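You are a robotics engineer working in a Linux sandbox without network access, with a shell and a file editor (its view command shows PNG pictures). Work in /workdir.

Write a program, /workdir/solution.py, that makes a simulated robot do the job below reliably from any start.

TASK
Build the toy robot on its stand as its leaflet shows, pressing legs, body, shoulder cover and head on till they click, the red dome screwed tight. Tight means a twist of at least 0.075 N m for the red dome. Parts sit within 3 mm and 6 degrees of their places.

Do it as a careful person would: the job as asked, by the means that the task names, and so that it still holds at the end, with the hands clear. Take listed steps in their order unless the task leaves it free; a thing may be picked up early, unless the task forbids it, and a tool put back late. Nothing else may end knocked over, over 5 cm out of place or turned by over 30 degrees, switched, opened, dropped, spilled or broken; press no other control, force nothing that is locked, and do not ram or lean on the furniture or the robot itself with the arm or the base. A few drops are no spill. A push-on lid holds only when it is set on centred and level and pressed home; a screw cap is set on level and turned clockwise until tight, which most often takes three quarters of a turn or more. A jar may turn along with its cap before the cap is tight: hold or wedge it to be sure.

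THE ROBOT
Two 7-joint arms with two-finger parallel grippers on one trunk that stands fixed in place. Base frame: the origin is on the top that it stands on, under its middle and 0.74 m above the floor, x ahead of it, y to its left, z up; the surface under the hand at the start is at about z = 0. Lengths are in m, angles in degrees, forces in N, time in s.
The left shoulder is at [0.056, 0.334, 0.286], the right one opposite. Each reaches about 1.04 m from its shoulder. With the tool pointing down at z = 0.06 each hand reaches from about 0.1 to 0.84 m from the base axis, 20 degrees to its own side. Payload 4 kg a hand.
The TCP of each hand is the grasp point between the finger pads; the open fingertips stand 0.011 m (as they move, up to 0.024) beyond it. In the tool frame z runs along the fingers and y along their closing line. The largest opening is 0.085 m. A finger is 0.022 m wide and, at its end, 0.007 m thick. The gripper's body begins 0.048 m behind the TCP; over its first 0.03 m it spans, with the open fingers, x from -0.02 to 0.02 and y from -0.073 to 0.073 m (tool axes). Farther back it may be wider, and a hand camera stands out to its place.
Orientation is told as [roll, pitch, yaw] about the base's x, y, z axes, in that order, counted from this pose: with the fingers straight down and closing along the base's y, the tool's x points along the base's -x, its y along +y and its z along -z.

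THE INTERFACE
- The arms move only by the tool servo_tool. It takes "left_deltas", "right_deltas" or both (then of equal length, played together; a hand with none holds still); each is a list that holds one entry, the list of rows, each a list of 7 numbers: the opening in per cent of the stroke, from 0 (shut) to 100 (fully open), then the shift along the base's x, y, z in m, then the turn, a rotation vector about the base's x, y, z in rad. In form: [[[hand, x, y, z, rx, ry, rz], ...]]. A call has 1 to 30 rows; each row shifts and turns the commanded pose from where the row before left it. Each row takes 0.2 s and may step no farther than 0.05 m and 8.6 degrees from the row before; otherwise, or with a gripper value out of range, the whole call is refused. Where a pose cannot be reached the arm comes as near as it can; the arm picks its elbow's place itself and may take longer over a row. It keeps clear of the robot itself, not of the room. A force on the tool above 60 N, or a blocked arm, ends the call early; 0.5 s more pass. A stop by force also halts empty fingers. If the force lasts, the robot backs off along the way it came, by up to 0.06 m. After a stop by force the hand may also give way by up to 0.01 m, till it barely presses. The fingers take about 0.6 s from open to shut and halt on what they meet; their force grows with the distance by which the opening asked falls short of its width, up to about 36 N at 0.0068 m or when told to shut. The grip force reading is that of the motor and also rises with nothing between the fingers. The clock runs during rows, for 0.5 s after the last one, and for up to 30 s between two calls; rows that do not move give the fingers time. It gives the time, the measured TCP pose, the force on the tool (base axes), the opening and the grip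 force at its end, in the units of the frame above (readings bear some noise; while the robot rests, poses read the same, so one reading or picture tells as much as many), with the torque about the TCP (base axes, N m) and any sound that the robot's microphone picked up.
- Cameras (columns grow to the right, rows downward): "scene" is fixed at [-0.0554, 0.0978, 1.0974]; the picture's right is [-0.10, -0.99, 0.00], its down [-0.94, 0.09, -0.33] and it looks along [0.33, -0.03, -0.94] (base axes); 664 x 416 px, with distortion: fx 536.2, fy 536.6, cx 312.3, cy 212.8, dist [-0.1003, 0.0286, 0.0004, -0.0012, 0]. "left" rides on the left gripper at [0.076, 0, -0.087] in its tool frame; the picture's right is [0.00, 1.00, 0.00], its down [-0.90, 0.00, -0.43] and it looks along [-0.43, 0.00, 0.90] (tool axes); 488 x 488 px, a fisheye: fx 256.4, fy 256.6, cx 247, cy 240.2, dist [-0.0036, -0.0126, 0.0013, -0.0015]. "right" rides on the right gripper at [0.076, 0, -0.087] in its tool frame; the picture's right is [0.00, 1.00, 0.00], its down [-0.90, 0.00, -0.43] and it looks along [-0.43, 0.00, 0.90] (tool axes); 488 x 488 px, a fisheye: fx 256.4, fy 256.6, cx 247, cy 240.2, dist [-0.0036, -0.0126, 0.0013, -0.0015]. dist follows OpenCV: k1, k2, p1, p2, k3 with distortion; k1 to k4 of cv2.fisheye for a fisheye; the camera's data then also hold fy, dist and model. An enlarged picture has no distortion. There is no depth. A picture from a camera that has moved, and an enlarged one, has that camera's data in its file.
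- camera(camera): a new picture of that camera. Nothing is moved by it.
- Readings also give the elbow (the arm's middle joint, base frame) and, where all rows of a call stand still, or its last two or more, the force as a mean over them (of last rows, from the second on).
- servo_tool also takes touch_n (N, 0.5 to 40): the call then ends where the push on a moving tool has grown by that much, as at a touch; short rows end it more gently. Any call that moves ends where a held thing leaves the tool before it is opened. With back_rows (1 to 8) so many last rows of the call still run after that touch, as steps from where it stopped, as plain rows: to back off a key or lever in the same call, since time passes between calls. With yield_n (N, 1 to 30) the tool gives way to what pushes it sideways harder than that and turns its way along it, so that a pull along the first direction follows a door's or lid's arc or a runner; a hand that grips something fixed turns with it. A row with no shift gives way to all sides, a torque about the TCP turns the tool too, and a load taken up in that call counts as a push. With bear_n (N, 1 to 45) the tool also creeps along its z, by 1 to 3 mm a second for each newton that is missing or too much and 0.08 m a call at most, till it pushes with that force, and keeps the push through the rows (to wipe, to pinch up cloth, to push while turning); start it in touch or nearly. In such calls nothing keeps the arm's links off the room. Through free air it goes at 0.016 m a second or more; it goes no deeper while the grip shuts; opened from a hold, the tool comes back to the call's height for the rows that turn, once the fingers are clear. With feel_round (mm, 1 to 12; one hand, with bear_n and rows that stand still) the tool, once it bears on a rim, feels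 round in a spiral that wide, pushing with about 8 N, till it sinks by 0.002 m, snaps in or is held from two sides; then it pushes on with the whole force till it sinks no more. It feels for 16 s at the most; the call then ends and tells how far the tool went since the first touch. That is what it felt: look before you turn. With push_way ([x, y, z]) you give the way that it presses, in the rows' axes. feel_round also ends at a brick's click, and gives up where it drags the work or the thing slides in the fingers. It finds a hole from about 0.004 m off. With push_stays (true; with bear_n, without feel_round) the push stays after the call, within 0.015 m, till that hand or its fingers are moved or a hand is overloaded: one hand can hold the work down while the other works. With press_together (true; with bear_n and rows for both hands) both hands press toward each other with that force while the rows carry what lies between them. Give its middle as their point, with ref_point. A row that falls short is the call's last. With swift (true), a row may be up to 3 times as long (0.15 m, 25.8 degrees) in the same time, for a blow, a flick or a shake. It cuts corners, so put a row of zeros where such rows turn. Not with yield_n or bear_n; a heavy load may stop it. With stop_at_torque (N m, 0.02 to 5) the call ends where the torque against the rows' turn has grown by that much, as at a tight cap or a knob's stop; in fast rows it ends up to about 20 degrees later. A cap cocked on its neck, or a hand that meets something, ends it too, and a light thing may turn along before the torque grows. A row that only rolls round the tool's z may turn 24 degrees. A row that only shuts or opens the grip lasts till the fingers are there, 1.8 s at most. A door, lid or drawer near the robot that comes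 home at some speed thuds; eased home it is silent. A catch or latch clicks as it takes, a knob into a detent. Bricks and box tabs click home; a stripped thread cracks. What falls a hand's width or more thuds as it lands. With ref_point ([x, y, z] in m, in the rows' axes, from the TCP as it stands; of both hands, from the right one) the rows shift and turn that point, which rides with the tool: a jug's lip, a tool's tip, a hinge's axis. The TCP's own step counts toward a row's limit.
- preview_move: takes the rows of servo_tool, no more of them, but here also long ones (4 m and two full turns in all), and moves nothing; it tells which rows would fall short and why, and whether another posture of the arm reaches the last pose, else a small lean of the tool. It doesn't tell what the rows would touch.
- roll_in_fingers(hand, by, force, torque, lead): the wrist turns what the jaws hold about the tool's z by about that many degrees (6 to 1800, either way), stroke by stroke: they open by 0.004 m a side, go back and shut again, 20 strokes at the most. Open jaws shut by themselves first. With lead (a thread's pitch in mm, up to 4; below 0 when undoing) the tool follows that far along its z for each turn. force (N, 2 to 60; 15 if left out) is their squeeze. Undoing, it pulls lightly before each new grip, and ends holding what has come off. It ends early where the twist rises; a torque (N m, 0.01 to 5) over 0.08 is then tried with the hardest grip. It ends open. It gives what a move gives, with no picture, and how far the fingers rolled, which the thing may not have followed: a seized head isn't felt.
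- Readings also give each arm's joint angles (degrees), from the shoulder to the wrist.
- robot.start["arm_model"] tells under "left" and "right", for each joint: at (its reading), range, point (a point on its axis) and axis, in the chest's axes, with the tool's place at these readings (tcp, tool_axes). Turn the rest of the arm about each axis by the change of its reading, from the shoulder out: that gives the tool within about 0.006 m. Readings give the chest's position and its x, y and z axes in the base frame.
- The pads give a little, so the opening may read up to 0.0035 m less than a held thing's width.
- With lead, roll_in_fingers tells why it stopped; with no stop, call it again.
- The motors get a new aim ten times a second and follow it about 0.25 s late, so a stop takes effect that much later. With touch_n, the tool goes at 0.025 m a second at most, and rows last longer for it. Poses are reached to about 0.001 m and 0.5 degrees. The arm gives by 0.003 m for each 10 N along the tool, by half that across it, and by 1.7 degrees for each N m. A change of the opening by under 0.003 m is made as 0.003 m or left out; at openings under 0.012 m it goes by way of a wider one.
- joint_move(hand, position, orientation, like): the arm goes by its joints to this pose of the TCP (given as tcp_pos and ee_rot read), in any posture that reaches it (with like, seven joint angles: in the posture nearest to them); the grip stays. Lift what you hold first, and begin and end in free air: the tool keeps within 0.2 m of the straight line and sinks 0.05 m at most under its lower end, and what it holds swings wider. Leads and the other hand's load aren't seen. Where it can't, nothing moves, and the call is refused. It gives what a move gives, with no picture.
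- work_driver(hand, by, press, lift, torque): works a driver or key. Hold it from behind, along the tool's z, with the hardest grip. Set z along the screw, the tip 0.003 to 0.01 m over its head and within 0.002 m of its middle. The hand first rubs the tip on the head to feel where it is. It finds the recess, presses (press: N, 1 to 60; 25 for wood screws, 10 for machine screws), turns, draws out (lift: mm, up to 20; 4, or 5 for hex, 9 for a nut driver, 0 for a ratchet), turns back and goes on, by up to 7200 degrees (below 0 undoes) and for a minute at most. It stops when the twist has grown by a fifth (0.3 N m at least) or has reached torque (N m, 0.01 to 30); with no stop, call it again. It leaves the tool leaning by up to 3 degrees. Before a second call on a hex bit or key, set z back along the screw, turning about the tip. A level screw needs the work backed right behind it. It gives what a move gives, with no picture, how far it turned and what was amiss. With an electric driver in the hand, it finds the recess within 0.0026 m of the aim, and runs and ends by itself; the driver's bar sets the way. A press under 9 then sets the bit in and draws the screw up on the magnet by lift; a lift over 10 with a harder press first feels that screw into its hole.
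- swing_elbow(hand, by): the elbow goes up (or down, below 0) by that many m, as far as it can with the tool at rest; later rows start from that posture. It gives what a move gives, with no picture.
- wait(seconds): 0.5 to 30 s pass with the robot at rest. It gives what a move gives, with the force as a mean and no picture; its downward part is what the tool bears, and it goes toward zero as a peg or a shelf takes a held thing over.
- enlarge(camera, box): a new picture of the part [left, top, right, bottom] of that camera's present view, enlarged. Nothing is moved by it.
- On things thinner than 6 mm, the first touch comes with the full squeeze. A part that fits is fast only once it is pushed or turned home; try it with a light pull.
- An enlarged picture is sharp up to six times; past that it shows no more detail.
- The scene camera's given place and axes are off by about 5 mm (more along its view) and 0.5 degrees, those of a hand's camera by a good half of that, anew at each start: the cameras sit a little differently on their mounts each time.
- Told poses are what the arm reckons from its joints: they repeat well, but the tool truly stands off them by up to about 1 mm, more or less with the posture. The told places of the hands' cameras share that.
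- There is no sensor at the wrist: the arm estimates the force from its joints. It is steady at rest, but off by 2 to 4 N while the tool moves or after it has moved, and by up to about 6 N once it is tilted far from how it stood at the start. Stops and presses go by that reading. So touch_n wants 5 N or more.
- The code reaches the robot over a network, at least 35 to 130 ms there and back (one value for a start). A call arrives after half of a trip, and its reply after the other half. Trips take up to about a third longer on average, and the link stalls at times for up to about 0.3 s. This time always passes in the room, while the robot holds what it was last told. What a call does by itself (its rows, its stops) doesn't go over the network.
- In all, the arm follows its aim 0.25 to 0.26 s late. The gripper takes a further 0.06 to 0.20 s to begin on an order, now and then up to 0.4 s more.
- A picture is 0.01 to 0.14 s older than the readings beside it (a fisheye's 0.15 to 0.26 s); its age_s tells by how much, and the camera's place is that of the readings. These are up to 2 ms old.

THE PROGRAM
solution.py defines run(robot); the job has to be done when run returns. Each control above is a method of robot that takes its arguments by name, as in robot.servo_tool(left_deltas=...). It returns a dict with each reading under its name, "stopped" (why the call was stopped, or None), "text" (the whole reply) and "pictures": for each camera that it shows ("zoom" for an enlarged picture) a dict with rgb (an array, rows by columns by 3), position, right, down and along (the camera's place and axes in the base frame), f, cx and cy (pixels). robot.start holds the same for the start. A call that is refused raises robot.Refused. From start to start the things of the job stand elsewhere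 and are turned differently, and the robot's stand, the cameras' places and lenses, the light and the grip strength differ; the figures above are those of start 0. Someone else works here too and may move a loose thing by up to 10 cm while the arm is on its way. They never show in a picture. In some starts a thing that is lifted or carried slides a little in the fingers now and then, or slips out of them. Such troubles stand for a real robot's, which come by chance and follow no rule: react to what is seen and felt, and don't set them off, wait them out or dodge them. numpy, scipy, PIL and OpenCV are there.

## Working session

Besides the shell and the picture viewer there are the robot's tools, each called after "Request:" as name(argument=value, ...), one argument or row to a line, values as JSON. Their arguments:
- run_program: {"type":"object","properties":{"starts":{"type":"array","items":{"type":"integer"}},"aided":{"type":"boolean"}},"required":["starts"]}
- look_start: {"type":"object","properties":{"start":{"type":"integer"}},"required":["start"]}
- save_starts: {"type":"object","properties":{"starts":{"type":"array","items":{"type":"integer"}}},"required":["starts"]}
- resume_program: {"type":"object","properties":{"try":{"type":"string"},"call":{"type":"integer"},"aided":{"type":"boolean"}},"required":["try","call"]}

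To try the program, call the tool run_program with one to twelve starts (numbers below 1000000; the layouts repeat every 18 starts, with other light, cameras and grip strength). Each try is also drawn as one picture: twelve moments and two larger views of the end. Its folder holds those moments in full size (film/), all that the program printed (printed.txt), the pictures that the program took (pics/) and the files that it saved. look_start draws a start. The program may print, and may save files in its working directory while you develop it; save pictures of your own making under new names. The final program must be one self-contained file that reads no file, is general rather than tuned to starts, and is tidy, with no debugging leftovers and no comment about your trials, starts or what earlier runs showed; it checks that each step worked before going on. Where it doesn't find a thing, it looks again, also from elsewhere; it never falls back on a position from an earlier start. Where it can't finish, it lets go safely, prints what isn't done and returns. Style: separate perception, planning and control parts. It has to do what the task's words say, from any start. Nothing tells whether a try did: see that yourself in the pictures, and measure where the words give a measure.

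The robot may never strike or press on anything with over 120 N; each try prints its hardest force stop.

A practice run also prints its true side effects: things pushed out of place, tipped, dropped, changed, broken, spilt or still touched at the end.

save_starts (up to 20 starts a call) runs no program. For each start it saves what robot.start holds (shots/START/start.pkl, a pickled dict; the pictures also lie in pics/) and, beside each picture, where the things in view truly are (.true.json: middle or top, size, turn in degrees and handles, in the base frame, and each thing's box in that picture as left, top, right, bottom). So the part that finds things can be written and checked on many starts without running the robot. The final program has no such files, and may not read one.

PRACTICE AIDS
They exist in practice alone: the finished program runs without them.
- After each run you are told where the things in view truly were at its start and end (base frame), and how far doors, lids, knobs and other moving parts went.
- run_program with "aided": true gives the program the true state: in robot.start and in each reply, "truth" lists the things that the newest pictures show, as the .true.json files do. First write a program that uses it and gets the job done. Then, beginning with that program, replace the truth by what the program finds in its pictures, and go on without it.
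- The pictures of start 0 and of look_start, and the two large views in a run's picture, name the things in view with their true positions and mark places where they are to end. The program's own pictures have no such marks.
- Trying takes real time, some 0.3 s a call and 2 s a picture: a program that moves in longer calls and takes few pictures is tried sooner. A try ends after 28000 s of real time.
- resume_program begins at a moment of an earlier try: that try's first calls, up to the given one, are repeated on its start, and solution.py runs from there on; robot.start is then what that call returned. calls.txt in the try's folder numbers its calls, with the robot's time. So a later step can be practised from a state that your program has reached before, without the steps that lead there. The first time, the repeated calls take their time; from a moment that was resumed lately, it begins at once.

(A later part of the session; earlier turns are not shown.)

```bash
cd /workdir/dev; cat h_build.py
```

```text
# ======================================================================================================================
# Control: taking, putting down and fitting one part
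# ======================================================================================================================

TWIST, PRESS, CLICK = 0.12, 14.0, (30.0, 39.0)
SURROUNDINGS = Boxes.spanning((-0.04, 0.04, -0.04, 0.04, -0.02, 0.01)).corners()


class Fitter:
    """The handling of single parts; each move is checked by sight or touch."""

    def __init__(self, crew, scout):
        self.crew, self.scout, self.bench = crew, scout, crew.bench

    def grip(self, part, pick):
        """Goes to a part, makes sure that it is still there and closes the fingers on it."""
        hand, width = self.crew.engage(pick.arm.side), grasps_of(part.shape).widths[pick.grasp]
        part.pose = pick.pose
        if not self.crew.travel(hand, pick.posture):
            hand.set_opening(width + PLAY)
            if not self.crew.travel(hand, pick.posture):
                raise Setback(f'there is no way to the {part.kind}')
        views = self.scout.side_views(hand, [part], part.middle) + [hand.look_at(part.hull)]
        found = refit(part, views, self.bench.others(part), belief(0.001, 0.7))
        hook('take', self, part, found, views, pick, width)
        if found.share < min(0.4, 0.7 * part.share) or apart(part.shape, found.pose, part.pose) > 0.006:
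            raise Setback(f'the {part.kind} is no longer where it was')
        part.become(found)
        tool, start, hand.opening = part.pose @ pick.hold, hand.tool, width + PLAY
        if hand.approach(tool, -tool[:3, 2], (0.045, 0.03)) and hand.approach(tool, -tool[:3, 2], (0.015, 0), 0.004, 8):
            hand.set_opening(0.0)
            off = inverse(tool) @ hand.tool
            note('gripped', hand.width, width, off[:3, 3] / MM, np.degrees(rotvec(off[:3, :3])))
            if max(width - 0.005, 0.0012) < hand.width < width + 0.002:
                hand.hold = pick.hold @ pose(rot(rotvec(off[:3, :3]) * EY), off[:3, 3] * (1 - EY))
                return hand
            hand.set_opening(max(width, hand.width) + PLAY)
        hand.glide(start, 0.012)
        raise Setback(f'the fingers did not get a proper hold of the {part.kind}')

    def take(self, part, pick):
        """Grips a part and notes how it looks in the fingers."""
        hand = self.grip(part, pick)
        hand.load = part
        view = hand.look_at(part.hull)
        hand.imprint = Imprint(part, hand.tool, view, self.bench.others(part))
        hook('hold', self, hand, hand.imprint.first, view)
        hand.holds_at(hand.imprint.first.pose)

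    def lift(self, hand):
        """Raises the load, and goes on while that brings it clear of something close by."""
        tools = shifted(hand.tool, np.arange(STANDOFF, 0.135, 0.01)[:, None] * EZ)
        gaps = hand.boxes.at(tools).gap(self.crew.obstacles(hand), 0.02)
        enough = np.r_[(gaps[:-1] > 0.015) | (np.diff(gaps) < -0.0005), True]
        if hand.glide(tools[enough.argmax()], 0.01)['stopped']:
            raise Setback(f'the {hand.load.kind} did not come up')

    def check_hold(self, hand, planned, view=None, least=0.0):
        """Sees whether the load has shifted in the fingers by more than the least, and too far from the plan."""
        part, view = hand.load, view or hand.look_at(hand.load.hull)
        found = hand.imprint.follow(part.pose, hand.tool, view)
        fresh = Imprint(found, hand.tool, view, self.bench.others(part))
        if found.share > 0.72 and len(fresh) > 1.3 * len(hand.imprint):
            note('reimprint', len(hand.imprint), len(fresh))
            hand.imprint, found = fresh, fresh.first
        hook('hold', self, hand, found, view)
        if apart(part.shape, found.pose, part.pose) > least:
            hand.holds_at(found.pose)
        if apart(part.shape, part.pose, hand.tool @ inverse(planned)) > 0.005:
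            raise Setback(f'the {part.kind} slid in the fingers')

    def let_go(self, hand):
        """Opens the fingers a little and draws the hand back."""
        hand.load = None
        hand.set_opening(min(hand.width + PLAY, STROKE))
        tool = hand.tool
        hand.glide(shifted(tool, -STANDOFF * tool[:3, 2]), 0.012)

    def shove(self, part, push):
        """Slides a part along with the shut fingers."""
        hand = self.crew.engage(push.arm.side)
        hand.set_opening(0.0)
        if not self.crew.travel(hand, push.posture):
            raise Setback(f'there is no way to the {part.kind}')
        back = -push.tool[:3, 2]
        if hand.approach(push.tool, back, (0.03,)) and hand.approach(push.tool, back, (0.01, 0), 0.004, 8):
            hand.approach(push.tool, push.way, (1,), 0.003)
            part.pose = shifted(part.pose, (hand.tool - push.tool)[:3, 3] * (1 - EZ) - 0.004 * unit(push.way))
            hand.glide(shifted(hand.tool, -0.003 * unit(push.way)))
        note('shoved', push.way / MM, (hand.tool - push.tool)[:3, 3] / MM)
        hand.glide(shifted(hand.tool, STANDOFF * back), 0.012)

    def deliver(self, hand, itinerary, pick, aside=False):
        """Brings the load to the best place for it; gives the seat if that was one."""
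        part, planned = hand.load, hand.hold
        placing = itinerary.destination(pick._replace(hold=planned, posture=hand.posture), aside)
        if placing is None or not self.crew.travel(hand, placing.posture):
            raise Setback(f'the {part.kind} cannot be put anywhere')
        hook('placing', self, hand, placing)
        hover = hand.tool
        try:
            self.check_hold(hand, planned)
            (self.insert if placing.seat else self.put_down)(hand, placing, planned)
        except TROUBLES as setback:
            if isinstance(setback, Slip):
                part.pose, part.share = placing.pose, 0.1
            hand.glide(hover if hand.load else shifted(hand.tool, max((hover - hand.tool)[2, 3], 0.0) * EZ), 0.01)
            raise
        return placing.seat

    def put_down(self, hand, placing, planned):
        part = hand.load
        if hand.approach(placing.pose @ hand.hold, EZ, (0.012,)):
            self.check_hold(hand, planned)
            if hand.approach(placing.pose @ hand.hold, EZ, (0.006,)):
                hand.approach(placing.pose @ hand.hold, EZ, (-0.002,), 0.001, 5)
        note('put down', (part.pose - placing.pose)[:3, 3] / MM, hand.reading('contact_force'))
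        if (part.pose - placing.pose)[2, 3] > 0.008:
            self.bench.bumps = Boxes.join([self.bench.bumps, part.shape.boxes.at(placing.pose)])
            raise Astray(f'something lies where the {part.kind} was to go')
        self.let_go(hand)
        part.pose = placing.pose

    def abandon(self, hand):
        """Lowers a load over a free spot, just as it is held, till it touches."""
        part = hand.load
        for spot in self.bench.free_spots(part, 8):
            if self.crew.reach(hand, shifted(hand.tool, spot + 0.1 * EZ - part.middle)):
                break
        hand.glide(shifted(hand.tool, -part.hull[:, 2].min() * EZ), 0.005, touch_n=5)
        self.let_go(hand)

    def insert(self, hand, placing, planned):
        """Measures the seat, feels the load into it and lets go."""
        part, seat, doubt = hand.load, placing.seat, Doubt()
        for _ in range(3):
            views, hover = self.scout.side_views(hand, seat.hosts, seat.mouths.mean(0)), hand.tool
            self.measure(seat, part, views, belief((0.002, 0.002, 0.001), (1.0, 1.0, 2.0)), 0.003)
            if hand.approach(placing.pose @ hand.hold, EZ, (seat.joint.entry + 0.008,)):
                if self.feel_in(hand, placing, planned, views, doubt):
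                    break
            hand.glide(hover, 0.01)
            self.check_hold(hand, planned)
        else:
            raise Astray(f'the {part.kind} does not go in')
        self.leave(hand, placing)

    def leave(self, hand, placing):
        """Lets go of a load that is on its seat; a dome that is held from above is screwed down first."""
        part = hand.load
        if placing.seat.joint.screws and slant(-hand.tool[:3, 2]) < 12:
            self.screw(hand, placing.seat)
            part.fast = True
        self.let_go(hand)
        part.pose = placing.pose

    def push_on(self, hand, seat):
        """Sets a load straight that has gone some way into its seat; tells whether it then went home."""
        part = hand.load
        placing = Placing(seat, inverse(seat.pose) @ part.shape.likest(seat.pose, part.pose), 0.0)
        home = placing.pose @ hand.hold
        hand.glide(shifted(home, (seat.offset(part)[2] + seat.joint.entry) * EZ), 0.002)
        if self.press_home(hand, home, placing):
            self.leave(hand, placing)
            return True
        self.back_off(hand, seat)
        return False

    def measure(self, seat, part, views, prior, spread):
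        """Brings the poses of a seat's hosts up to date, if the views show enough of them."""
        for host in seat.hosts:
            others = self.bench.others(host, part)
            if sum(len(Outline(host.shape, host.pose, view, boxes_of(others))) for view in views) > 20:
                found = refit(host, views, others, prior, spread)
                hook('host', self, host, found, views)
                moved = host.kind not in FURNISHINGS and apart(host.shape, host.pose, found.pose) > 0.005
                if found.share < (0.4 if moved else 0.22):
                    self.bench.astray = [host] if host.kind in FURNISHINGS else self.bench.of_kind('stand')
                    raise Astray(f'the {host.kind} is not where it should be')
                host.become(found)

    def look_in(self, hand, seat):
        """A view of the load and of its seat."""
        return hand.look_at(np.concatenate([hand.load.hull, seat.mouths.mean(0) + SURROUNDINGS]))

    def feel_in(self, hand, placing, planned, views, doubt):
        """Lowers the load onto its seat, spot after spot while the hosts stay put; tells whether it went home."""
        part, seat, entry = hand.load, placing.seat, placing.seat.joint.entry
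        view, others = self.look_in(hand, seat), self.bench.others(*seat.hosts)
        self.check_hold(hand, planned, view)
        self.measure(seat, part, views + [hand.past_load(view)], belief(0.001, 1.0), 0.001)
        doubt.renew(unit(seat.mouths.mean(0) - view.eye))
        shown = showing(seat.hosts, view, others)[0]
        for _ in range(4):
            home, aim = placing.pose @ hand.hold, doubt.likeliest()
            tool = shifted(home, aim)
            if hand.approach(tool, EZ, (entry + 0.008, entry + 0.005)):
                hand.approach(tool, EZ, (entry + 0.0025, placing.drop or -0.003), 0.001, 6)
            landing = (hand.tool - home)[:3, 3]
            note('probe', aim[:2] / MM, landing / MM, 'entry', entry / MM, f'shown {shown:.2f}')
            if landing[2] < entry - 0.003 and self.press_home(hand, home, placing):
                return True
            doubt.rule_out(aim, landing)
            view = self.back_off(hand, seat)
            stayed = showing(seat.hosts, view, others)[0] >= 0.6 * shown
            hand.glide(shifted(hand.tool, max(entry + 0.008 - (hand.tool - home)[2, 3], 0.0) * EZ), 0.005)
            if not stayed:
                note('host moved')
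                break
            self.check_hold(hand, planned, least=0.0008)
        return False

    def back_off(self, hand, seat):
        """Raises the load a little and gives a view of its seat; if the hosts come along, it leaves the load there."""
        part, low, others = hand.load, hand.tool, self.bench.others(*seat.hosts)
        hand.glide(shifted(low, 0.003 * EZ))
        view, tool = self.look_in(hand, seat), hand.tool
        hosts = [refit(host, [view], others, belief(0.003, 2.0), 0.003) for host in seat.hosts]
        hand.glide(shifted(tool, 0.0035 * EZ))
        view = self.look_in(hand, seat)
        risen = [Thing(host.kind, hand.tool @ inverse(tool) @ host.pose) for host in hosts]
        note('backed off', showing(risen, view, others)[1], showing(hosts, view, others)[1])
        if showing(risen, view, others)[1] > 1.1 * showing(hosts, view, others)[1] + 3:
            hand.glide(low)
            self.let_go(hand)
            raise Astray(f'the {part.kind} is stuck')
        return view

    def press_home(self, hand, home, placing):
        """Presses a load that has entered its seat till it clicks or is down; tells whether it got there."""
        part, joint, level = hand.load, placing.seat.joint, home[2, 3] + placing.drop
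        if not joint.clicks:
            return joint.screws or hand.tool[2, 3] < level + 0.001 or hand.press(PRESS)[2, 3] < level + 0.003
        for force in CLICK:
            hand.press(force)
            if part.fast:
                return True
        return False

    def screw(self, hand, seat):
        """Turns the dome down from straight above until the twist has twice shown it to be tight."""
        hand.load, place, tight = None, np.r_[seat.mouths[0, :2], hand.tool[2, 3] - 0.002], 0
        hand.set_opening(hand.width + PLAY)
        for _ in range(6):
            hand.approach(pose(align(hand.tool[:3, 2], -EZ) @ hand.tool[:3, :3], place), EZ, (0.004, 0.002, 0))
            reply = hand.call(hand.robot.roll_in_fingers, hand=hand.side, by=720, force=15, torque=TWIST, lead=1.0)
            note('screw', (hand.tool[:3, 3] - place) / MM, reply['stopped'], reply.get('fingers rolled'), hand.width)
            hand.opening, tight = hand.width, tight + ('twist' in (reply['stopped'] or ''))
            if tight == 2:
                return
        raise Setback('the dome does not come tight')

    def straighten(self, part, pick, bearing):
        """Turns a seated part to a bearing, past it both ways so that what it sits on comes round, too."""
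        hand = self.grip(part, pick)
        level = part.pose
        for degrees in (3.5, -3.5, 0.0):
            R = turn(EZ, bearing + degrees - heading(level[:3, 0]))
            part.pose = pose(R @ level[:3, :3], level[:3, 3])
            hand.glide(part.pose @ hand.hold)
        self.let_go(hand)


# ======================================================================================================================
# Control: the job, step by step
# ======================================================================================================================

class Builder:
    """Works through the leaflet and takes a step up again after a setback."""

    PATIENCE = 16

    def __init__(self, robot):
        self.bench = Bench()
        self.crew = Crew(robot, self.bench)
        self.scout, self.arms = Scout(self.crew), list(self.crew.arms.values())
        self.fitter, self.fitted = Fitter(self.crew, self.scout), {kind: [] for kind in LEAFLET}
        self.handlings, self.failed, self.doubtful = collections.Counter(), collections.defaultdict(list), False

    def undone(self):
        return [kind for kind in LEAFLET if len(self.fitted[kind]) < COUNTS[kind]]

    def step(self):
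        """The kind of part that is next, and how many of them are fitted."""
        kind = (self.undone() or ['stand'])[0]
        return kind, len(self.fitted[kind])

    def postures(self):
        return {side: hand.posture for side, hand in self.crew.hands.items()}

    def build(self):
        self.scout.survey()
        self.fitted['stand'] = self.bench.of_kind('stand')
        self.doubtful = not sure(self.fitted['stand'][0])
        while self.undone() or self.doubtful:
            kind, _ = step = self.step()
            if self.handlings[step] > self.PATIENCE:
                raise Setback(f'the {kind} could not be fitted')
            hook('step', self, kind)
            self.handlings[step] += 1
            try:
                if self.doubtful:
                    self.review()
                else:
                    self.advance(kind, self.handlings[step] - 1)
                    self.doubtful = not self.undone()
            except TROUBLES as setback:
                print('Setback:', setback)
                self.doubtful |= isinstance(setback, (Astray, Slip))

    def loose(self, kind):
        """The loose parts of a kind; one that has not been seen yet stands in as lost."""
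        if len(self.bench.of_kind(kind)) < COUNTS[kind]:
            self.bench.things.append(Thing(kind, pose(p=(0.3, 0.2, -0.2)), 0.0))
        return [part for part in self.bench.of_kind(kind) if part not in self.fitted[kind]]

    def advance(self, kind, handled):
        """Brings a part of this kind to its seat, or to a place from which it can be gripped better."""
        joint, hemmed = LEAFLET[kind], []
        for part in filter(self.scout.examine, self.loose(kind)):
            seats = [seat for seat in seats_on(kind, joint, self.fitted[joint.host])
                     if not seat.taken(kind, self.bench, part)]
            for seat in seats:
                if (part.fast or not joint.fastens) and seat.holds(part):
                    return self.tick_off(part, seat)
            caught = [seat for seat in seats if seat.has_caught(part)]
            itinerary = Itinerary(self.bench, self.arms, part, caught or seats,
                                  DEAD_END if caught else REGRASP + handled, self.failed[kind])
            pick = itinerary.pick(part.pose, self.postures(), self.crew.active)
            if pick:
                return self.handle(part, itinerary, pick, seats)
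            hemmed.append(itinerary)
        self.failed[kind].clear()
        for itinerary in hemmed:
            push = shove_for(itinerary, self.postures())
            if push:
                return self.fitter.shove(itinerary.part, push)
        self.handlings[self.step()] += 3
        raise Setback(f'no {kind} was found that can be gripped')

    def handle(self, part, itinerary, pick, seats):
        hand = self.crew.hands[pick.arm.side]
        self.bench.things.sort(key=lambda thing: thing is not part)
        self.failed[part.kind].append(pick)
        try:
            self.fitter.take(part, pick)
            seat = pick.placing.seat
            if not (seat in seats and seat.has_caught(part) and self.fitter.push_on(hand, seat)):
                self.fitter.lift(hand)
                seat = self.fitter.deliver(hand, itinerary, pick)
        finally:
            self.set_aside(hand, itinerary, pick)
        self.failed[part.kind].pop()
        if seat in seats and (part.fast or not seat.joint.fastens):
            views = self.scout.side_views(hand, [part], part.middle) + [hand.look_at(part.hull)]
            if not (self.is_seated(part, views) or part.fast):
                raise Setback(f'the {part.kind} does not sit in its place')
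            self.tick_off(part, seat)

    def tick_off(self, part, seat):
        part.pose = part.shape.likest(part.pose, seat.pose)
        self.fitted[part.kind].append(part)
        if part.kind == 'dome':
            self.straighten()

    def set_aside(self, hand, itinerary, pick):
        """Puts down what the hand still holds."""
        for _ in range(3):
            try:
                if hand.load:
                    hand.glide(shifted(hand.tool, 0.015 * EZ), touch_n=10)
                    self.fitter.deliver(hand, itinerary, pick, aside=True)
            except TROUBLES as setback:
                print('Setback:', setback)
        if hand.load:
            self.fitter.abandon(hand)

    def is_seated(self, part, views):
        found = refit(part, views, self.bench.others(part), belief(0.002, 2.0), 0.004)
        hook('seated', self, part, found, views)
        if found.share < 0.25 or np.linalg.norm(found.middle - part.middle) > 0.004:
            return False
        part.become(found)
        return True

    def straighten(self):
        """Turns the toy, which the dome's twist has taken along as far as its joints have play, to face the front."""
        (head,), seats = self.fitted['head'], seats_on('head', LEAFLET['head'], self.fitted['cover'])
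        itinerary = Itinerary(self.bench, self.arms, head, seats, DEAD_END)
        pick = itinerary.pick(head.pose, self.postures(), self.crew.active)
        if pick:
            self.fitter.straighten(head, pick, heading(self.fitted['stand'][0].pose[:3, 0]))

    def review(self):
        """Finds the stand again with what is built on it; a part that has come off it counts as loose again."""
        stand, parts = self.fitted['stand'][0], [part for kind in LEAFLET for part in self.fitted[kind]]
        for board in self.bench.astray:
            if board is not stand:
                self.scout.follow_board(board)
        toy = toy_on(stand, parts)
        if not self.scout.examine(toy, [stand, *parts]):
            self.handlings[self.step()] += 3
            raise Astray('the stand was not found')
        for thing in [*parts, stand]:
            thing.pose = toy.pose @ inverse(stand.pose) @ thing.pose
        for part in parts:
            joint = LEAFLET[part.kind]
            if not (part.fast or self.fitted.get(joint.keeper)):
                if not self.is_seated(part, self.scout.views_of(part, heading(stand.pose[:3, 1]))):
                    self.fitted[part.kind].remove(part)
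        self.doubtful, self.bench.astray = False, []

    def finish(self):
        """Takes the hands away and tells what is not done."""
        if self.undone():
            print('Not done:', ', '.join(self.undone()))
        if self.crew.active:
            self.crew.park(self.crew.hands[self.crew.active])


def run(robot):
    builder = Builder(robot)
    for stage in (builder.build, builder.finish):
        try:
            stage()
        except TROUBLES as setback:
            print('Given up:', setback)
    hook('end', builder)
```

```bash
cd /workdir/dev; cat x_hooks.py dv.py ed.py mk.sh sm.sh seg.sh lg.sh
```

```text
# ---- development only
import resource, pickle, time, os, traceback
np.set_printoptions(precision=2, suppress=True, linewidth=200)
cv2.setNumThreads(1)
DEV = dict(calls=0, n=0, t=0.0, truth=[])
LOG = open('log.txt', 'w')
def note(*a): print(f"[{DEV['calls']} {DEV['t']:.0f}s]", *a, flush=True, file=LOG)
_print = print
def print(*a, **k):
    _print(*a, **k)
    if 'file' not in k: note(*a)
    if len(a) > 1 and isinstance(a[1], Exception) and not isinstance(a[1], Setback): _print(''.join(traceback.format_exception(a[1])))
_call = Hand.call
def counted(self, control, **a):
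    def spy(**a):
        r = control(**a); DEV['calls'] += 1; DEV['t'] = r.get('t', DEV['t'])
        if r.get('truth'): DEV['truth'] = r['truth']
        if r.get('heard'): note('SOUND', r.get('heard'))
        if r.get('stopped') and ('touch_n' not in a or 'as much as was asked' not in r['stopped']): note('STOPPED', r['stopped'], r[self.side + '_width'])
        return r
    return _call(self, spy, **a)
Hand.call = counted
def raw(v): return dict(rgb=cv2.imencode('.png', v.rgb)[1], told=v.told, f=v.f, centre=v.centre, offset=v.mount.offset, cast=v.mount.cast, sag=v.sag, hand=(v.hand.frames, v.hand.halves))
def snap(tag, views, things, others=()):
    DEV['n'] += 1
    pickle.dump(dict(views=[raw(v) for v in views], things=[(t.kind, t.pose) for t in things], others=[(t.kind, t.pose) for t in others], truth=DEV['truth']), open(f"v{DEV['n']:03d}_{tag}.pkl", 'wb'))
    return DEV['n']
def delta(a, b, axes=np.eye(3)):
    s = step_between(a.pose, b.pose, a.middle); return f'{s[:3] @ axes * 1000} {np.degrees(s[3:] @ axes)} share {b.share:.2f}'
def offtruth(t):
    c = [x for x in DEV['truth'] if t.kind in x['name']]
    if not c: return ''
    x = min(c, key=lambda x: np.linalg.norm(t.middle - x['centre'])); return f" truth-est {(np.array(x['centre']) - t.middle) * 1000} tilt {x['tilt']} yaw {x['yaw']}"
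def hook(what, s, *a):
    b = s.bench
    if what == 'survey':
        note('survey', snap('survey', a[0] + a[1], b.things), ' '.join(f'{t.kind[:4]}:{t.share * 100:.0f}' for t in b.things), *[np.r_[h.mount.offset[:3, 3] * 1000, np.degrees(rotvec(h.mount.offset[:3, :3]))] for h in s.crew.hands.values()])
    elif what == 'leaflet':
        note('leaflet', snap('leaflet', a[0], b.of_kind('leaflet')), [(t.pose[:3, 3].round(3), t.share) for t in b.of_kind('leaflet')])
    elif what == 'step':
        DEV['steps'] = DEV.get('steps', 0) + 1
        if 'doubt' in DEV: s.doubtful = DEV.pop('doubt')
        if DEV['steps'] > STEPS: raise Setback('enough')
        pickle.dump(dict(things=[(t.kind, t.pose, t.share) for t in b.things], cloths=(b.clutter.frames, b.clutter.halves), low=b.low, high=b.high, active=s.crew.active, n=DEV['n'], calls=DEV['calls'], doubtful=s.doubtful,
                         fitted={k: [b.things.index(t) for t in v] for k, v in s.fitted.items()}, hands={k: (h.mount.offset, h.mount.cast, h.opening, h.lens) for k, h in s.crew.hands.items()}), open(f"state_{DEV['calls']}.pkl", 'wb'))
    elif what in ('examine', 'take', 'host', 'seated', 'search', 'again'):
        part, found, views = a[:3]
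        extra = f" {a[3].arm.side} tilt {slant(-(a[3].pose @ a[3].hold)[:3, 2]):.0f} w {a[4] * 1000:.0f}" if what == 'take' else ''
        note(what, part.kind, snap(what, views, [found], b.others(part, *[h.load for h in s.crew.hands.values()])), len(views), delta(part, found) + offtruth(found) + extra)
    elif what == 'hold':
        hand, found, view = a
        note(what, found.kind, snap(what, [view], [found], b.others(hand.load)), delta(hand.load, found, hand.tool[:3, :3]) + offtruth(found))
    elif what == 'end':
        if not DEV['truth']: return
        h = s.crew.hands['left']; seen = list(DEV['truth']); h.call(h.robot.camera, camera='scene')
        seen = DEV['truth'] + [x for x in seen if not any(x['name'] == y['name'] and np.linalg.norm(np.subtract(x['centre'], y['centre'])) < 0.01 for y in DEV['truth'])]
        st = [x for x in seen if 'stand' in x['name']]
        if not st: return
        S = pose(turn(EZ, st[0]['yaw']), np.r_[st[0]['centre'][:2], 0]); nom = {'stand': [S]}; out = []
        for k, j in LEAFLET.items():
            nom[k] = [T @ p for T in nom[j.host] for p in j.places]
            if k == 'hip': nom[k] = [pose(S[:3, :3], np.mean([T[:3, 3] for T in nom[k]], 0))]
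            for x in seen:
                if k in x['name']:
                    e = min(((np.array(x['centre']) - carry(T, [SHAPES[k].middle])[0]) @ S[:3, :3] * 1000 for T in nom[k]), key=np.linalg.norm)
                    out.append(f"{k}({e[0]:.0f},{e[1]:.0f},{e[2]:.0f} t{x['tilt']}" + (f" y{(x['yaw'] - st[0]['yaw'] + 45) % 90 - 45:.0f})" if SHAPES[k].turns else ')'))
        print('END', f'cpu {time.process_time():.0f}', *out)
    elif what == 'placing':
        note(what, 'table' if a[1].seat is None else a[1].seat.joint.host, a[1].pose[:3, 3] * 1000, f'drop {a[1].drop * 1000:.0f} tilt {slant(-a[0].tool[:3, 2]):.0f}')
_init = Builder.__init__
def resumed(self, robot):
    if not RESUME: return _init(self, robot)
    s = pickle.load(open(RESUME, 'rb'))
    robot.start.setdefault('arm_model', pickle.load(open('/workdir/shots/0/start.pkl', 'rb'))['arm_model'])
    robot.start['pictures'] = {k: v[3] for k, v in s['hands'].items()}
    _init(self, robot); b = self.bench
    b.things = [Thing(*x) for x in s['things']]; b.clutter = Boxes(*s['cloths']); b.low, b.high = s['low'], s['high']
    self.crew.active, DEV['n'], DEV['calls'] = s['active'], s['n'], s['calls']
    DEV['doubt'] = s.get('doubtful', True); self.scout.survey = lambda: None
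    self.fitted = {k: [b.things[i] for i in v] for k, v in s['fitted'].items()}
    for k in LEAFLET:
        for t in self.fitted[k]: t.fast = LEAFLET[k].fastens
    for k, h in self.crew.hands.items(): h.mount.offset, h.mount.cast, h.opening = s['hands'][k][:3]; h.mount.doubt = 0.0005
Builder.__init__ = resumed
import os; os.environ['OMP_NUM_THREADS']=os.environ['OPENBLAS_NUM_THREADS']='1'
exec(open('/workdir/dev/devfit.py').read()); cv2.setNumThreads(1)
import glob
S0=pickle.load(open('/workdir/shots/0/start.pkl','rb'))
chains={s:Chain(S0['arm_model'][s],S0['chest position']) for s in ('left','right')}; arms=[Arm(s,chains) for s in chains]
def rundir(r): return sorted(glob.glob(f'/workdir/runs/*{r}'))[-1]
def state(r,n=None):
    fs=sorted(glob.glob(rundir(r)+'/state_*.pkl'),key=lambda f:int(f.split('_')[-1][:-4])); s=pickle.load(open(fs[n] if n is not None and n<20 else fs[-1] if n is None else rundir(r)+f'/state_{n}.pkl','rb'))
    b=Bench(); b.things=[Thing(*x) for x in s['things']]; b.clutter=Boxes(*s['cloths']); b.low,b.high=s['low'],s['high']
    return b,{k:[b.things[i] for i in v] for k,v in s['fitted'].items()},s
def snapshot(r,n):
    d=pickle.load(open(glob.glob(rundir(r)+f'/v{n:03d}_*.pkl')[0],'rb')); vs=[]; ms={}
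    for o in d['views']:
        m=ms.setdefault(o['offset'].tobytes(),Mount()); m.offset,m.cast,m.doubt=o['offset'],o['cast'],0.0005
        v=View(dict(rgb=cv2.imdecode(o['rgb'],1),right=o['told'][:3,0],down=o['told'][:3,1],along=o['told'][:3,2],position=o['told'][:3,3],f=o['f'],cx=o['centre'][0],cy=o['centre'][1]),m,Boxes(*o['hand'])); v.sag=o['sag']; vs.append(v)
    return vs,[Thing(*x) for x in d['things']],[Thing(*x) for x in d['others']],d['truth']
def showsnaps(r,ns,cols=4,size=400,overlay=True):
    ims=[]
    for n in ns:
        vs,ts,os_,_=snapshot(r,n)
        for v in vs: ims.append(label(cv2.resize(draw(v,[(t.shape,t.pose) for t in ts]*overlay,boxes_of(os_)),(size,size),interpolation=cv2.INTER_AREA),f'{n} {ts[0].kind if ts else ""}'))
    grid(ims,cols)
if __name__=='__main__' and len(sys.argv)>2 and sys.argv[0].endswith('dv.py'):
    showsnaps(sys.argv[1],[int(x) for x in sys.argv[2].split(',')],*[int(x) for x in sys.argv[3:]])
def sub(f,*pairs):
    f='/workdir/dev/'+f; s=open(f).read()
    for a,b in zip(pairs[::2],pairs[1::2]):
        assert s.count(a)==1,(f,a,s.count(a)); s=s.replace(a,b)
    open(f,'w').write(s)
def between(f,a,b,new):
    f='/workdir/dev/'+f; s=open(f).read(); i=s.index(a); j=s.index(b,i) if b else len(s); open(f,'w').write(s[:i]+new+s[j:])
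#!/bin/bash
# mk.sh [state file to resume from] [extra dev file]
cd /workdir/dev
cat a_geometry.py b_shapes.py b_models.py c_fit.py c_search.py c_track.py d_kinematics.py e_grasps.py e_plan.py f_hand.py g_crew.py h_build.py x_hooks.py $2 > ../solution.py
echo "RESUME = '$1'; STEPS = ${STEPS:-999}" >> ../solution.py
python3 -m pyflakes ../solution.py 2>/dev/null | grep -v "imported but unused"; python3 -c "compile(open('/workdir/solution.py').read(),'s','exec')"
#!/bin/bash
# sm.sh RUN : one line per handling
./lg.sh $1 | python3 -c "
import sys,re
out=''
for l in sys.stdin:
    m=re.match(r'\[(\d+) (\d+)s\] (.*)',l.strip())
    if not m: continue
    c,t,r=m.groups(); w=r.split(); sh=re.search(r'share (\S+)',r); sh=sh.group(1)[1:] if sh else ''
    if w[0]=='=====': out+=f'\n{c} {w[1]}:'
    elif w[0] in('examine','search','take','seated'): out+=' '+dict(examine='ex',search='SEARCH',take='tk',seated='ok')[w[0]]+sh
    elif w[0]=='hold':
        v=[float(x) for x in re.findall(r'-?\d+\.\d*',r)[:6]]
        if max(map(abs,v[:3]))>1.5 or max(map(abs,v[3:]))>3 or float('0'+sh)<0.35: out+=f' H({v[0]:.0f},{v[1]:.0f},{v[2]:.0f},r{v[4]:.0f}){sh}'
    elif w[0]=='placing': out+=' >'+w[1]
    elif w[0]=='probe': out+='.'
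    elif w[0] in('shoved','host') and w[-1] in ('moved',): out+='|'
    elif w[0]=='shoved': out+=' SHOVE'
    elif w[0]=='press': out+='p'
    elif w[0] in('SOUND',): out+=' '+w[1]
    elif w[0] in('STOPPED','Setback:','REFUSED','POSTURE','Given'): out+=' !'+(r[:60] if w[0] in('STOPPED','Setback:') else w[0])
print(out)"
seg () 
{ 
    ./lg.sh $1 | awk -v a=$2 -v b=$3 '{n=substr($1,2)+0; if(n>=a&&n<=b)print}' | cut -c1-150
}
seg "$@"
#!/bin/bash
# lg.sh RUN [from] [to]
d=$(ls -d /workdir/runs/*$1); f=$d/log.txt; [ -f $f ] || f=$d/printed.txt
sed 's/stopped in row [0-9]* ([a-z]* hand)://; s/truth-est/T/; s/  */ /g; s/\[ /[/g' $f | cut -c1-170 | sed -n "${2:-1},${3:-9999}p"
```

```bash
cd /workdir/dev; ./sm.sh 045_start234 | head -40; ./seg.sh 045_start234 570 700; echo; ./seg.sh 045_start233 1590 1720
```

```text
132 foot: ex.66 tk.67 >stand H(-1,2,-0,r-0).87. ok.66
191 foot: ex.74 tk.73 >stand. ok.73
248 leg: ex.58 tk.74 >foot.. snapp ok.77
332 leg: ex.65 tk.69 >table
371 leg: ex.69 tk.70 >foot H(0,-2,0,r0).90. snapp ok.71
437 hip: ex.67 tk.70 >leg H(1,-2,1,r0).95. ok.78
496 body: ex.62 tk.72 >hip H(-1,-0,3,r-7).95 >table !Setback: the body slid in the fingers
553 body: ex.67 tk.02 !Setback: the body is no longer where it was
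573 body: ex.46 tk.41 H(0,1,0,r0).15 >hip. snapp ok.43
652 battery: ex.70 tk.67 >body H(0,-2,0,r0).90............ >table H(0,2,0,r-0).87 !Setback: the battery does not go in
898 battery: ex.50
909 battery: ex.63 tk.65 >body............ >table !Setback: the battery does not go in
1154 battery: ex.50
1162 battery: ex.64 tk.70 >body............ thud !STOPPED stopped (right hand): the held thing left the tool;  !Setback: the battery slipped out of the fingers !Setback: the battery does not go in
1394 battery: ex.51
1405 battery: SEARCH.49 ex.62 tk.62 >body............ >table !Setback: the battery does not go in
1661 battery: ex.44
1671 battery: ex.67 tk.68 >body............ >table !Setback: the battery does not go in
1914 battery: ex.47
1924 battery: ex.68 tk.68 >body............ >table !Setback: the battery does not go in
2167 battery: ex.48
2178 battery: ex.68 tk.68 >body............ >table !Setback: the battery does not go in
2420 battery: ex.48
2430 battery: ex.69 tk.65 >body............ >table H(0,2,0,r0).98 !Setback: the battery does not go in
2676 battery: ex.44
2686 battery: ex.68 tk.72 >body............ >table !Setback: the battery does not go in !Given
[573 854s] take body 58 3 [0.37 -0.9 -0.13] [-0.09 -0.44 0.41] share 0.02 T [56.52 39.64 0.58] tilt 90 yaw -27.0 left tilt 45 w 70
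[573 854s] Setback: the body is no longer where it was
[573 854s] ===== body cpu 76 rss 407 now 314
[582 874s] examine body 59 2 [56.24 38.62 5.82] [-86.09 -157.99 0.71] share 0.46 T [0.65 0.11 -5.37] tilt 90 yaw -27.0
[597 902s] take body 60 3 [0.85 -1.37 1.09] [0.12 -0.39 0.01] share 0.41 T [-0.2 1.48 -6.46] tilt 90 yaw -27.0 right tilt 60 w 70
[602 910s] gripped 0.0701 0.07 [0.17 0.68 -0.08] [0.08 -0.14 -0.22]
[607 911s] hold body 61 [0.3 0.56 0.28] [-0.01 0. 0.01] share 0.15 T [-0.56 1.73 -6.58] tilt 90 yaw -28.0
[612 924s] placing hip [267.4 102.21 94.66] drop 0 tilt 30
[617 925s] follow 37 0.86 []
[617 925s] hold body 62 [0.83 -0.83 0.87] [0. 0. -0.] share 0.86 T [6.67 0.03 -0.45] tilt 1 yaw 89.0
[625 933s] host hip 63 2 [-0.46 -0.31 -0.42] [-0.2 1.29 0.06] share 0.77 T [1.1 1.08 -0.24] tilt 0 yaw 89.0
[631 936s] follow 37 0.86 []
[631 936s] hold body 64 [0.36 -0.33 0.36] [0. 0. -0.01] share 0.86 T [7.2 -0.14 -0.46] tilt 1 yaw 89.0
[631 936s] host hip 65 3 [0.04 0.09 -0.09] [-0.05 -0.13 -0.07] share 0.78 T [1.06 0.99 -0.14] tilt 0 yaw 89.0
[635 944s] probe [-0. -0.] [-0.05 0.85 0.69] entry 10.0 shown 0.80
[636 946s] SOUND snap
[636 946s] press 30.0 [-4.3 -4.9 27.6] [-0.02 -0.36 0.07]
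[637 948s] eased [0.1 -0.4 0.2] [-2.6 -3. 19.8] -0.2
[638 949s] eased [0.2 -0.5 0.4] [-1. -1.6 12.7] -0.2
[639 950s] eased [0.2 -0.9 0.6] [-0.6 -0.8 8.9] -0.2
[640 951s] eased [0.2 -1.3 0.6] [-0.4 -0.6 6.9] -0.2
[652 963s] seated body 66 3 [-0.88 1.51 0.42] [-0.23 0.14 -0.15] share 0.43 T [7.62 0.4 -0.56] tilt 0 yaw 89.0
[652 963s] ===== battery cpu 83 rss 407 now 314
[663 990s] examine battery 67 2 [0.01 -0.48 -0.6 ] [-0.26 0.15 170.23] share 0.70 T [0.23 0.96 -0.59] tilt 0 yaw 119.0
[675 1017s] take battery 68 3 [0.45 0.13 0.66] [0.06 0.38 0.04] share 0.67 T [-0.22 0.83 -1.25] tilt 0 yaw 119.0 right tilt 0 w 14
[680 1024s] gripped 0.0139 0.014 [0.41 -0.15 -0.37] [0.06 -0.13 -0.02]
[682 1025s] hold battery 69 [-0.16 0.64 -0.1 ] [0.01 -0. 0. ] share 0.61 T [0. 1.25 -1.45] tilt 1 yaw 119.0
[685 1040s] placing body [273.78 121.02 120.46] drop 7 tilt 0
[687 1041s] follow 68 0.9 []
[687 1041s] hold battery 70 [0.4 -1.6 0.3] [-0. 0. 0.] share 0.90 T [0.42 0.83 -1.36] tilt 1 yaw -53.0
[695 1048s] host body 71 2 [0.97 -0.3 0.45] [0.08 -0.1 0.18] share 0.44 T [6.64 0.7 -1.01] tilt 0 yaw 89.0
[698 1052s] follow 68 0.9 []
[698 1052s] hold battery 72 [-0.07 0.16 -0.04] [-0. -0. 0.] share 0.90 T [0.2 0.79 -1.4 ] tilt 1 yaw -53.0
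[698 1052s] host body 73 3 [-0.01 0.06 -0.06] [-0.08 0.06 -0.01] share 0.45 T [6.65 0.65 -0.95] tilt 0 yaw 89.0

[1591 2519s] placing cover [219.58 19.08 186.91] drop 0 tilt 0
[1593 2520s] follow 144 0.83 []
[1593 2520s] hold head 175 [-0.31 -0.74 -0.27] [0. 0. 0.] share 0.83
[1601 2528s] host cover 176 2 [-0.64 -0.1 0.05] [0.22 0.37 -0.06] share 0.60 T [-0.09 0.09 -0.96] tilt 0 yaw 96.0
[1604 2532s] follow 144 0.88 []
[1604 2532s] hold head 177 [0.28 -0.03 0.16] [0.17 0.14 0.11] share 0.88
[1604 2532s] host cover 178 3 [0.03 -0.01 0.04] [-0.03 0.26 0.02] share 0.59 T [-0.12 0.09 -1. ] tilt 0 yaw 96.0
[1608 2538s] probe [-0. -0.] [0.75 0.23 6.52] entry 12.0 shown 0.46
[1609 2540s] SOUND snap
[1609 2540s] press 30.0 [1.2 -5.8 28.7] [-0.36 0.41 0.14]
[1610 2542s] eased [-0.5 -0.4 0.1] [1.3 -3.4 17.6] -1.8
[1611 2543s] eased [-0.7 -0.4 0.2] [1.5 -2.2 9.7] -1.8
[1612 2544s] eased [-1.4 -0.5 0. ] [1.9 -0.8 5.4] -1.8
[1613 2546s] eased [-1. -0.6 0. ] [1.6 0.4 4. ] -1.8
[1625 2558s] seated head 179 3 [-0.24 0.81 -0.03] [-0.04 -0.19 0.05] share 0.72
[1625 2558s] ===== dome cpu 211 rss 405 now 304
[1633 2571s] examine dome 180 2 [2.16 0.52 1.13] [5.74 1.54 -178.56] share 0.63
[1649 2599s] take dome 181 3 [0.14 0.8 -0.53] [-0.29 -1.04 -0.07] share 0.50 left tilt 3 w 22
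[1654 2607s] gripped 0.0224 0.022 [0.19 0.28 -0.17] [0.06 -0.15 -0.34]
[1660 2619s] placing table [225. -241.02 8.71] drop 0 tilt 0
[1662 2620s] follow 127 0.09 [0.26 0.5 0.36 0.19 0.19 0.21 0.29 0.21 0.19 0.22]
[1662 2620s] hold arm 182 [-0.66 -1.41 -0.6 ] [0. -0. 0.] share 0.09 T [-4.3 211.34 22.72] tilt 3 yaw -84.0
[1665 2624s] follow 127 0.09 [0. 0. 0. 0. 0. 0. 0.01 0.03 0.01 0. ]
[1665 2624s] hold arm 183 [-0.19 0.17 -0.23] [-0. -0. -0.] share 0.09 T [-6.37 211.57 51.09] tilt 3 yaw -84.0
[1667 2628s] put down [0.51 -0.54 2.29] [-1.5 1. -0.1]
[1669 2631s] Setback: zero-size array to reduction operation maximum which has no identity
[1669 2631s] ===== dome cpu 216 rss 405 now 304
[1677 2648s] examine dome 184 2 [1.47 -2.19 0.52] [0.21 -0.3 178.1 ] share 0.58
[1688 2667s] take dome 185 3 [0.87 0.09 0.14] [1.21 -1.33 -0.05] share 0.62 left tilt 0 w 22
[1693 2674s] gripped 0.022 0.022 [-0.18 0.34 -0.58] [0.12 0.38 0.13]
[1695 2675s] hold dome 186 [0.03 0.59 0.01] [-0. 0. -0.] share 0.57
[1698 2692s] placing head [218.89 19.73 226.97] drop 0 tilt 0
[1700 2694s] follow 48 0.95 []
[1700 2694s] hold dome 187 [-2.57 -0.8 -1.92] [0. 0. 0.] share 0.95
[1708 2702s] host head 188 2 [0.48 0.61 0.03] [-0.04 -0.18 0.03] share 0.70
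[1711 2706s] follow 48 0.95 []
[1711 2706s] hold dome 189 [-0.03 -0.13 -0.03] [0. 0. 0.] share 0.95
[1711 2706s] host head 190 3 [-0.06 -0.01 0.02] [0.14 0.06 0.02] share 0.69
[1715 2713s] probe [-0. -0.] [0.21 -0.35 1.87] entry 8.5 shown 0.63
[1720 2773s] screw [-0.36 -0.08 -1.4 ] None 720.0 0.0324
```

```bash
cd /workdir/dev; python3 dv.py 045_start234 59,60,61 4 400
```

```text
(no output)
```

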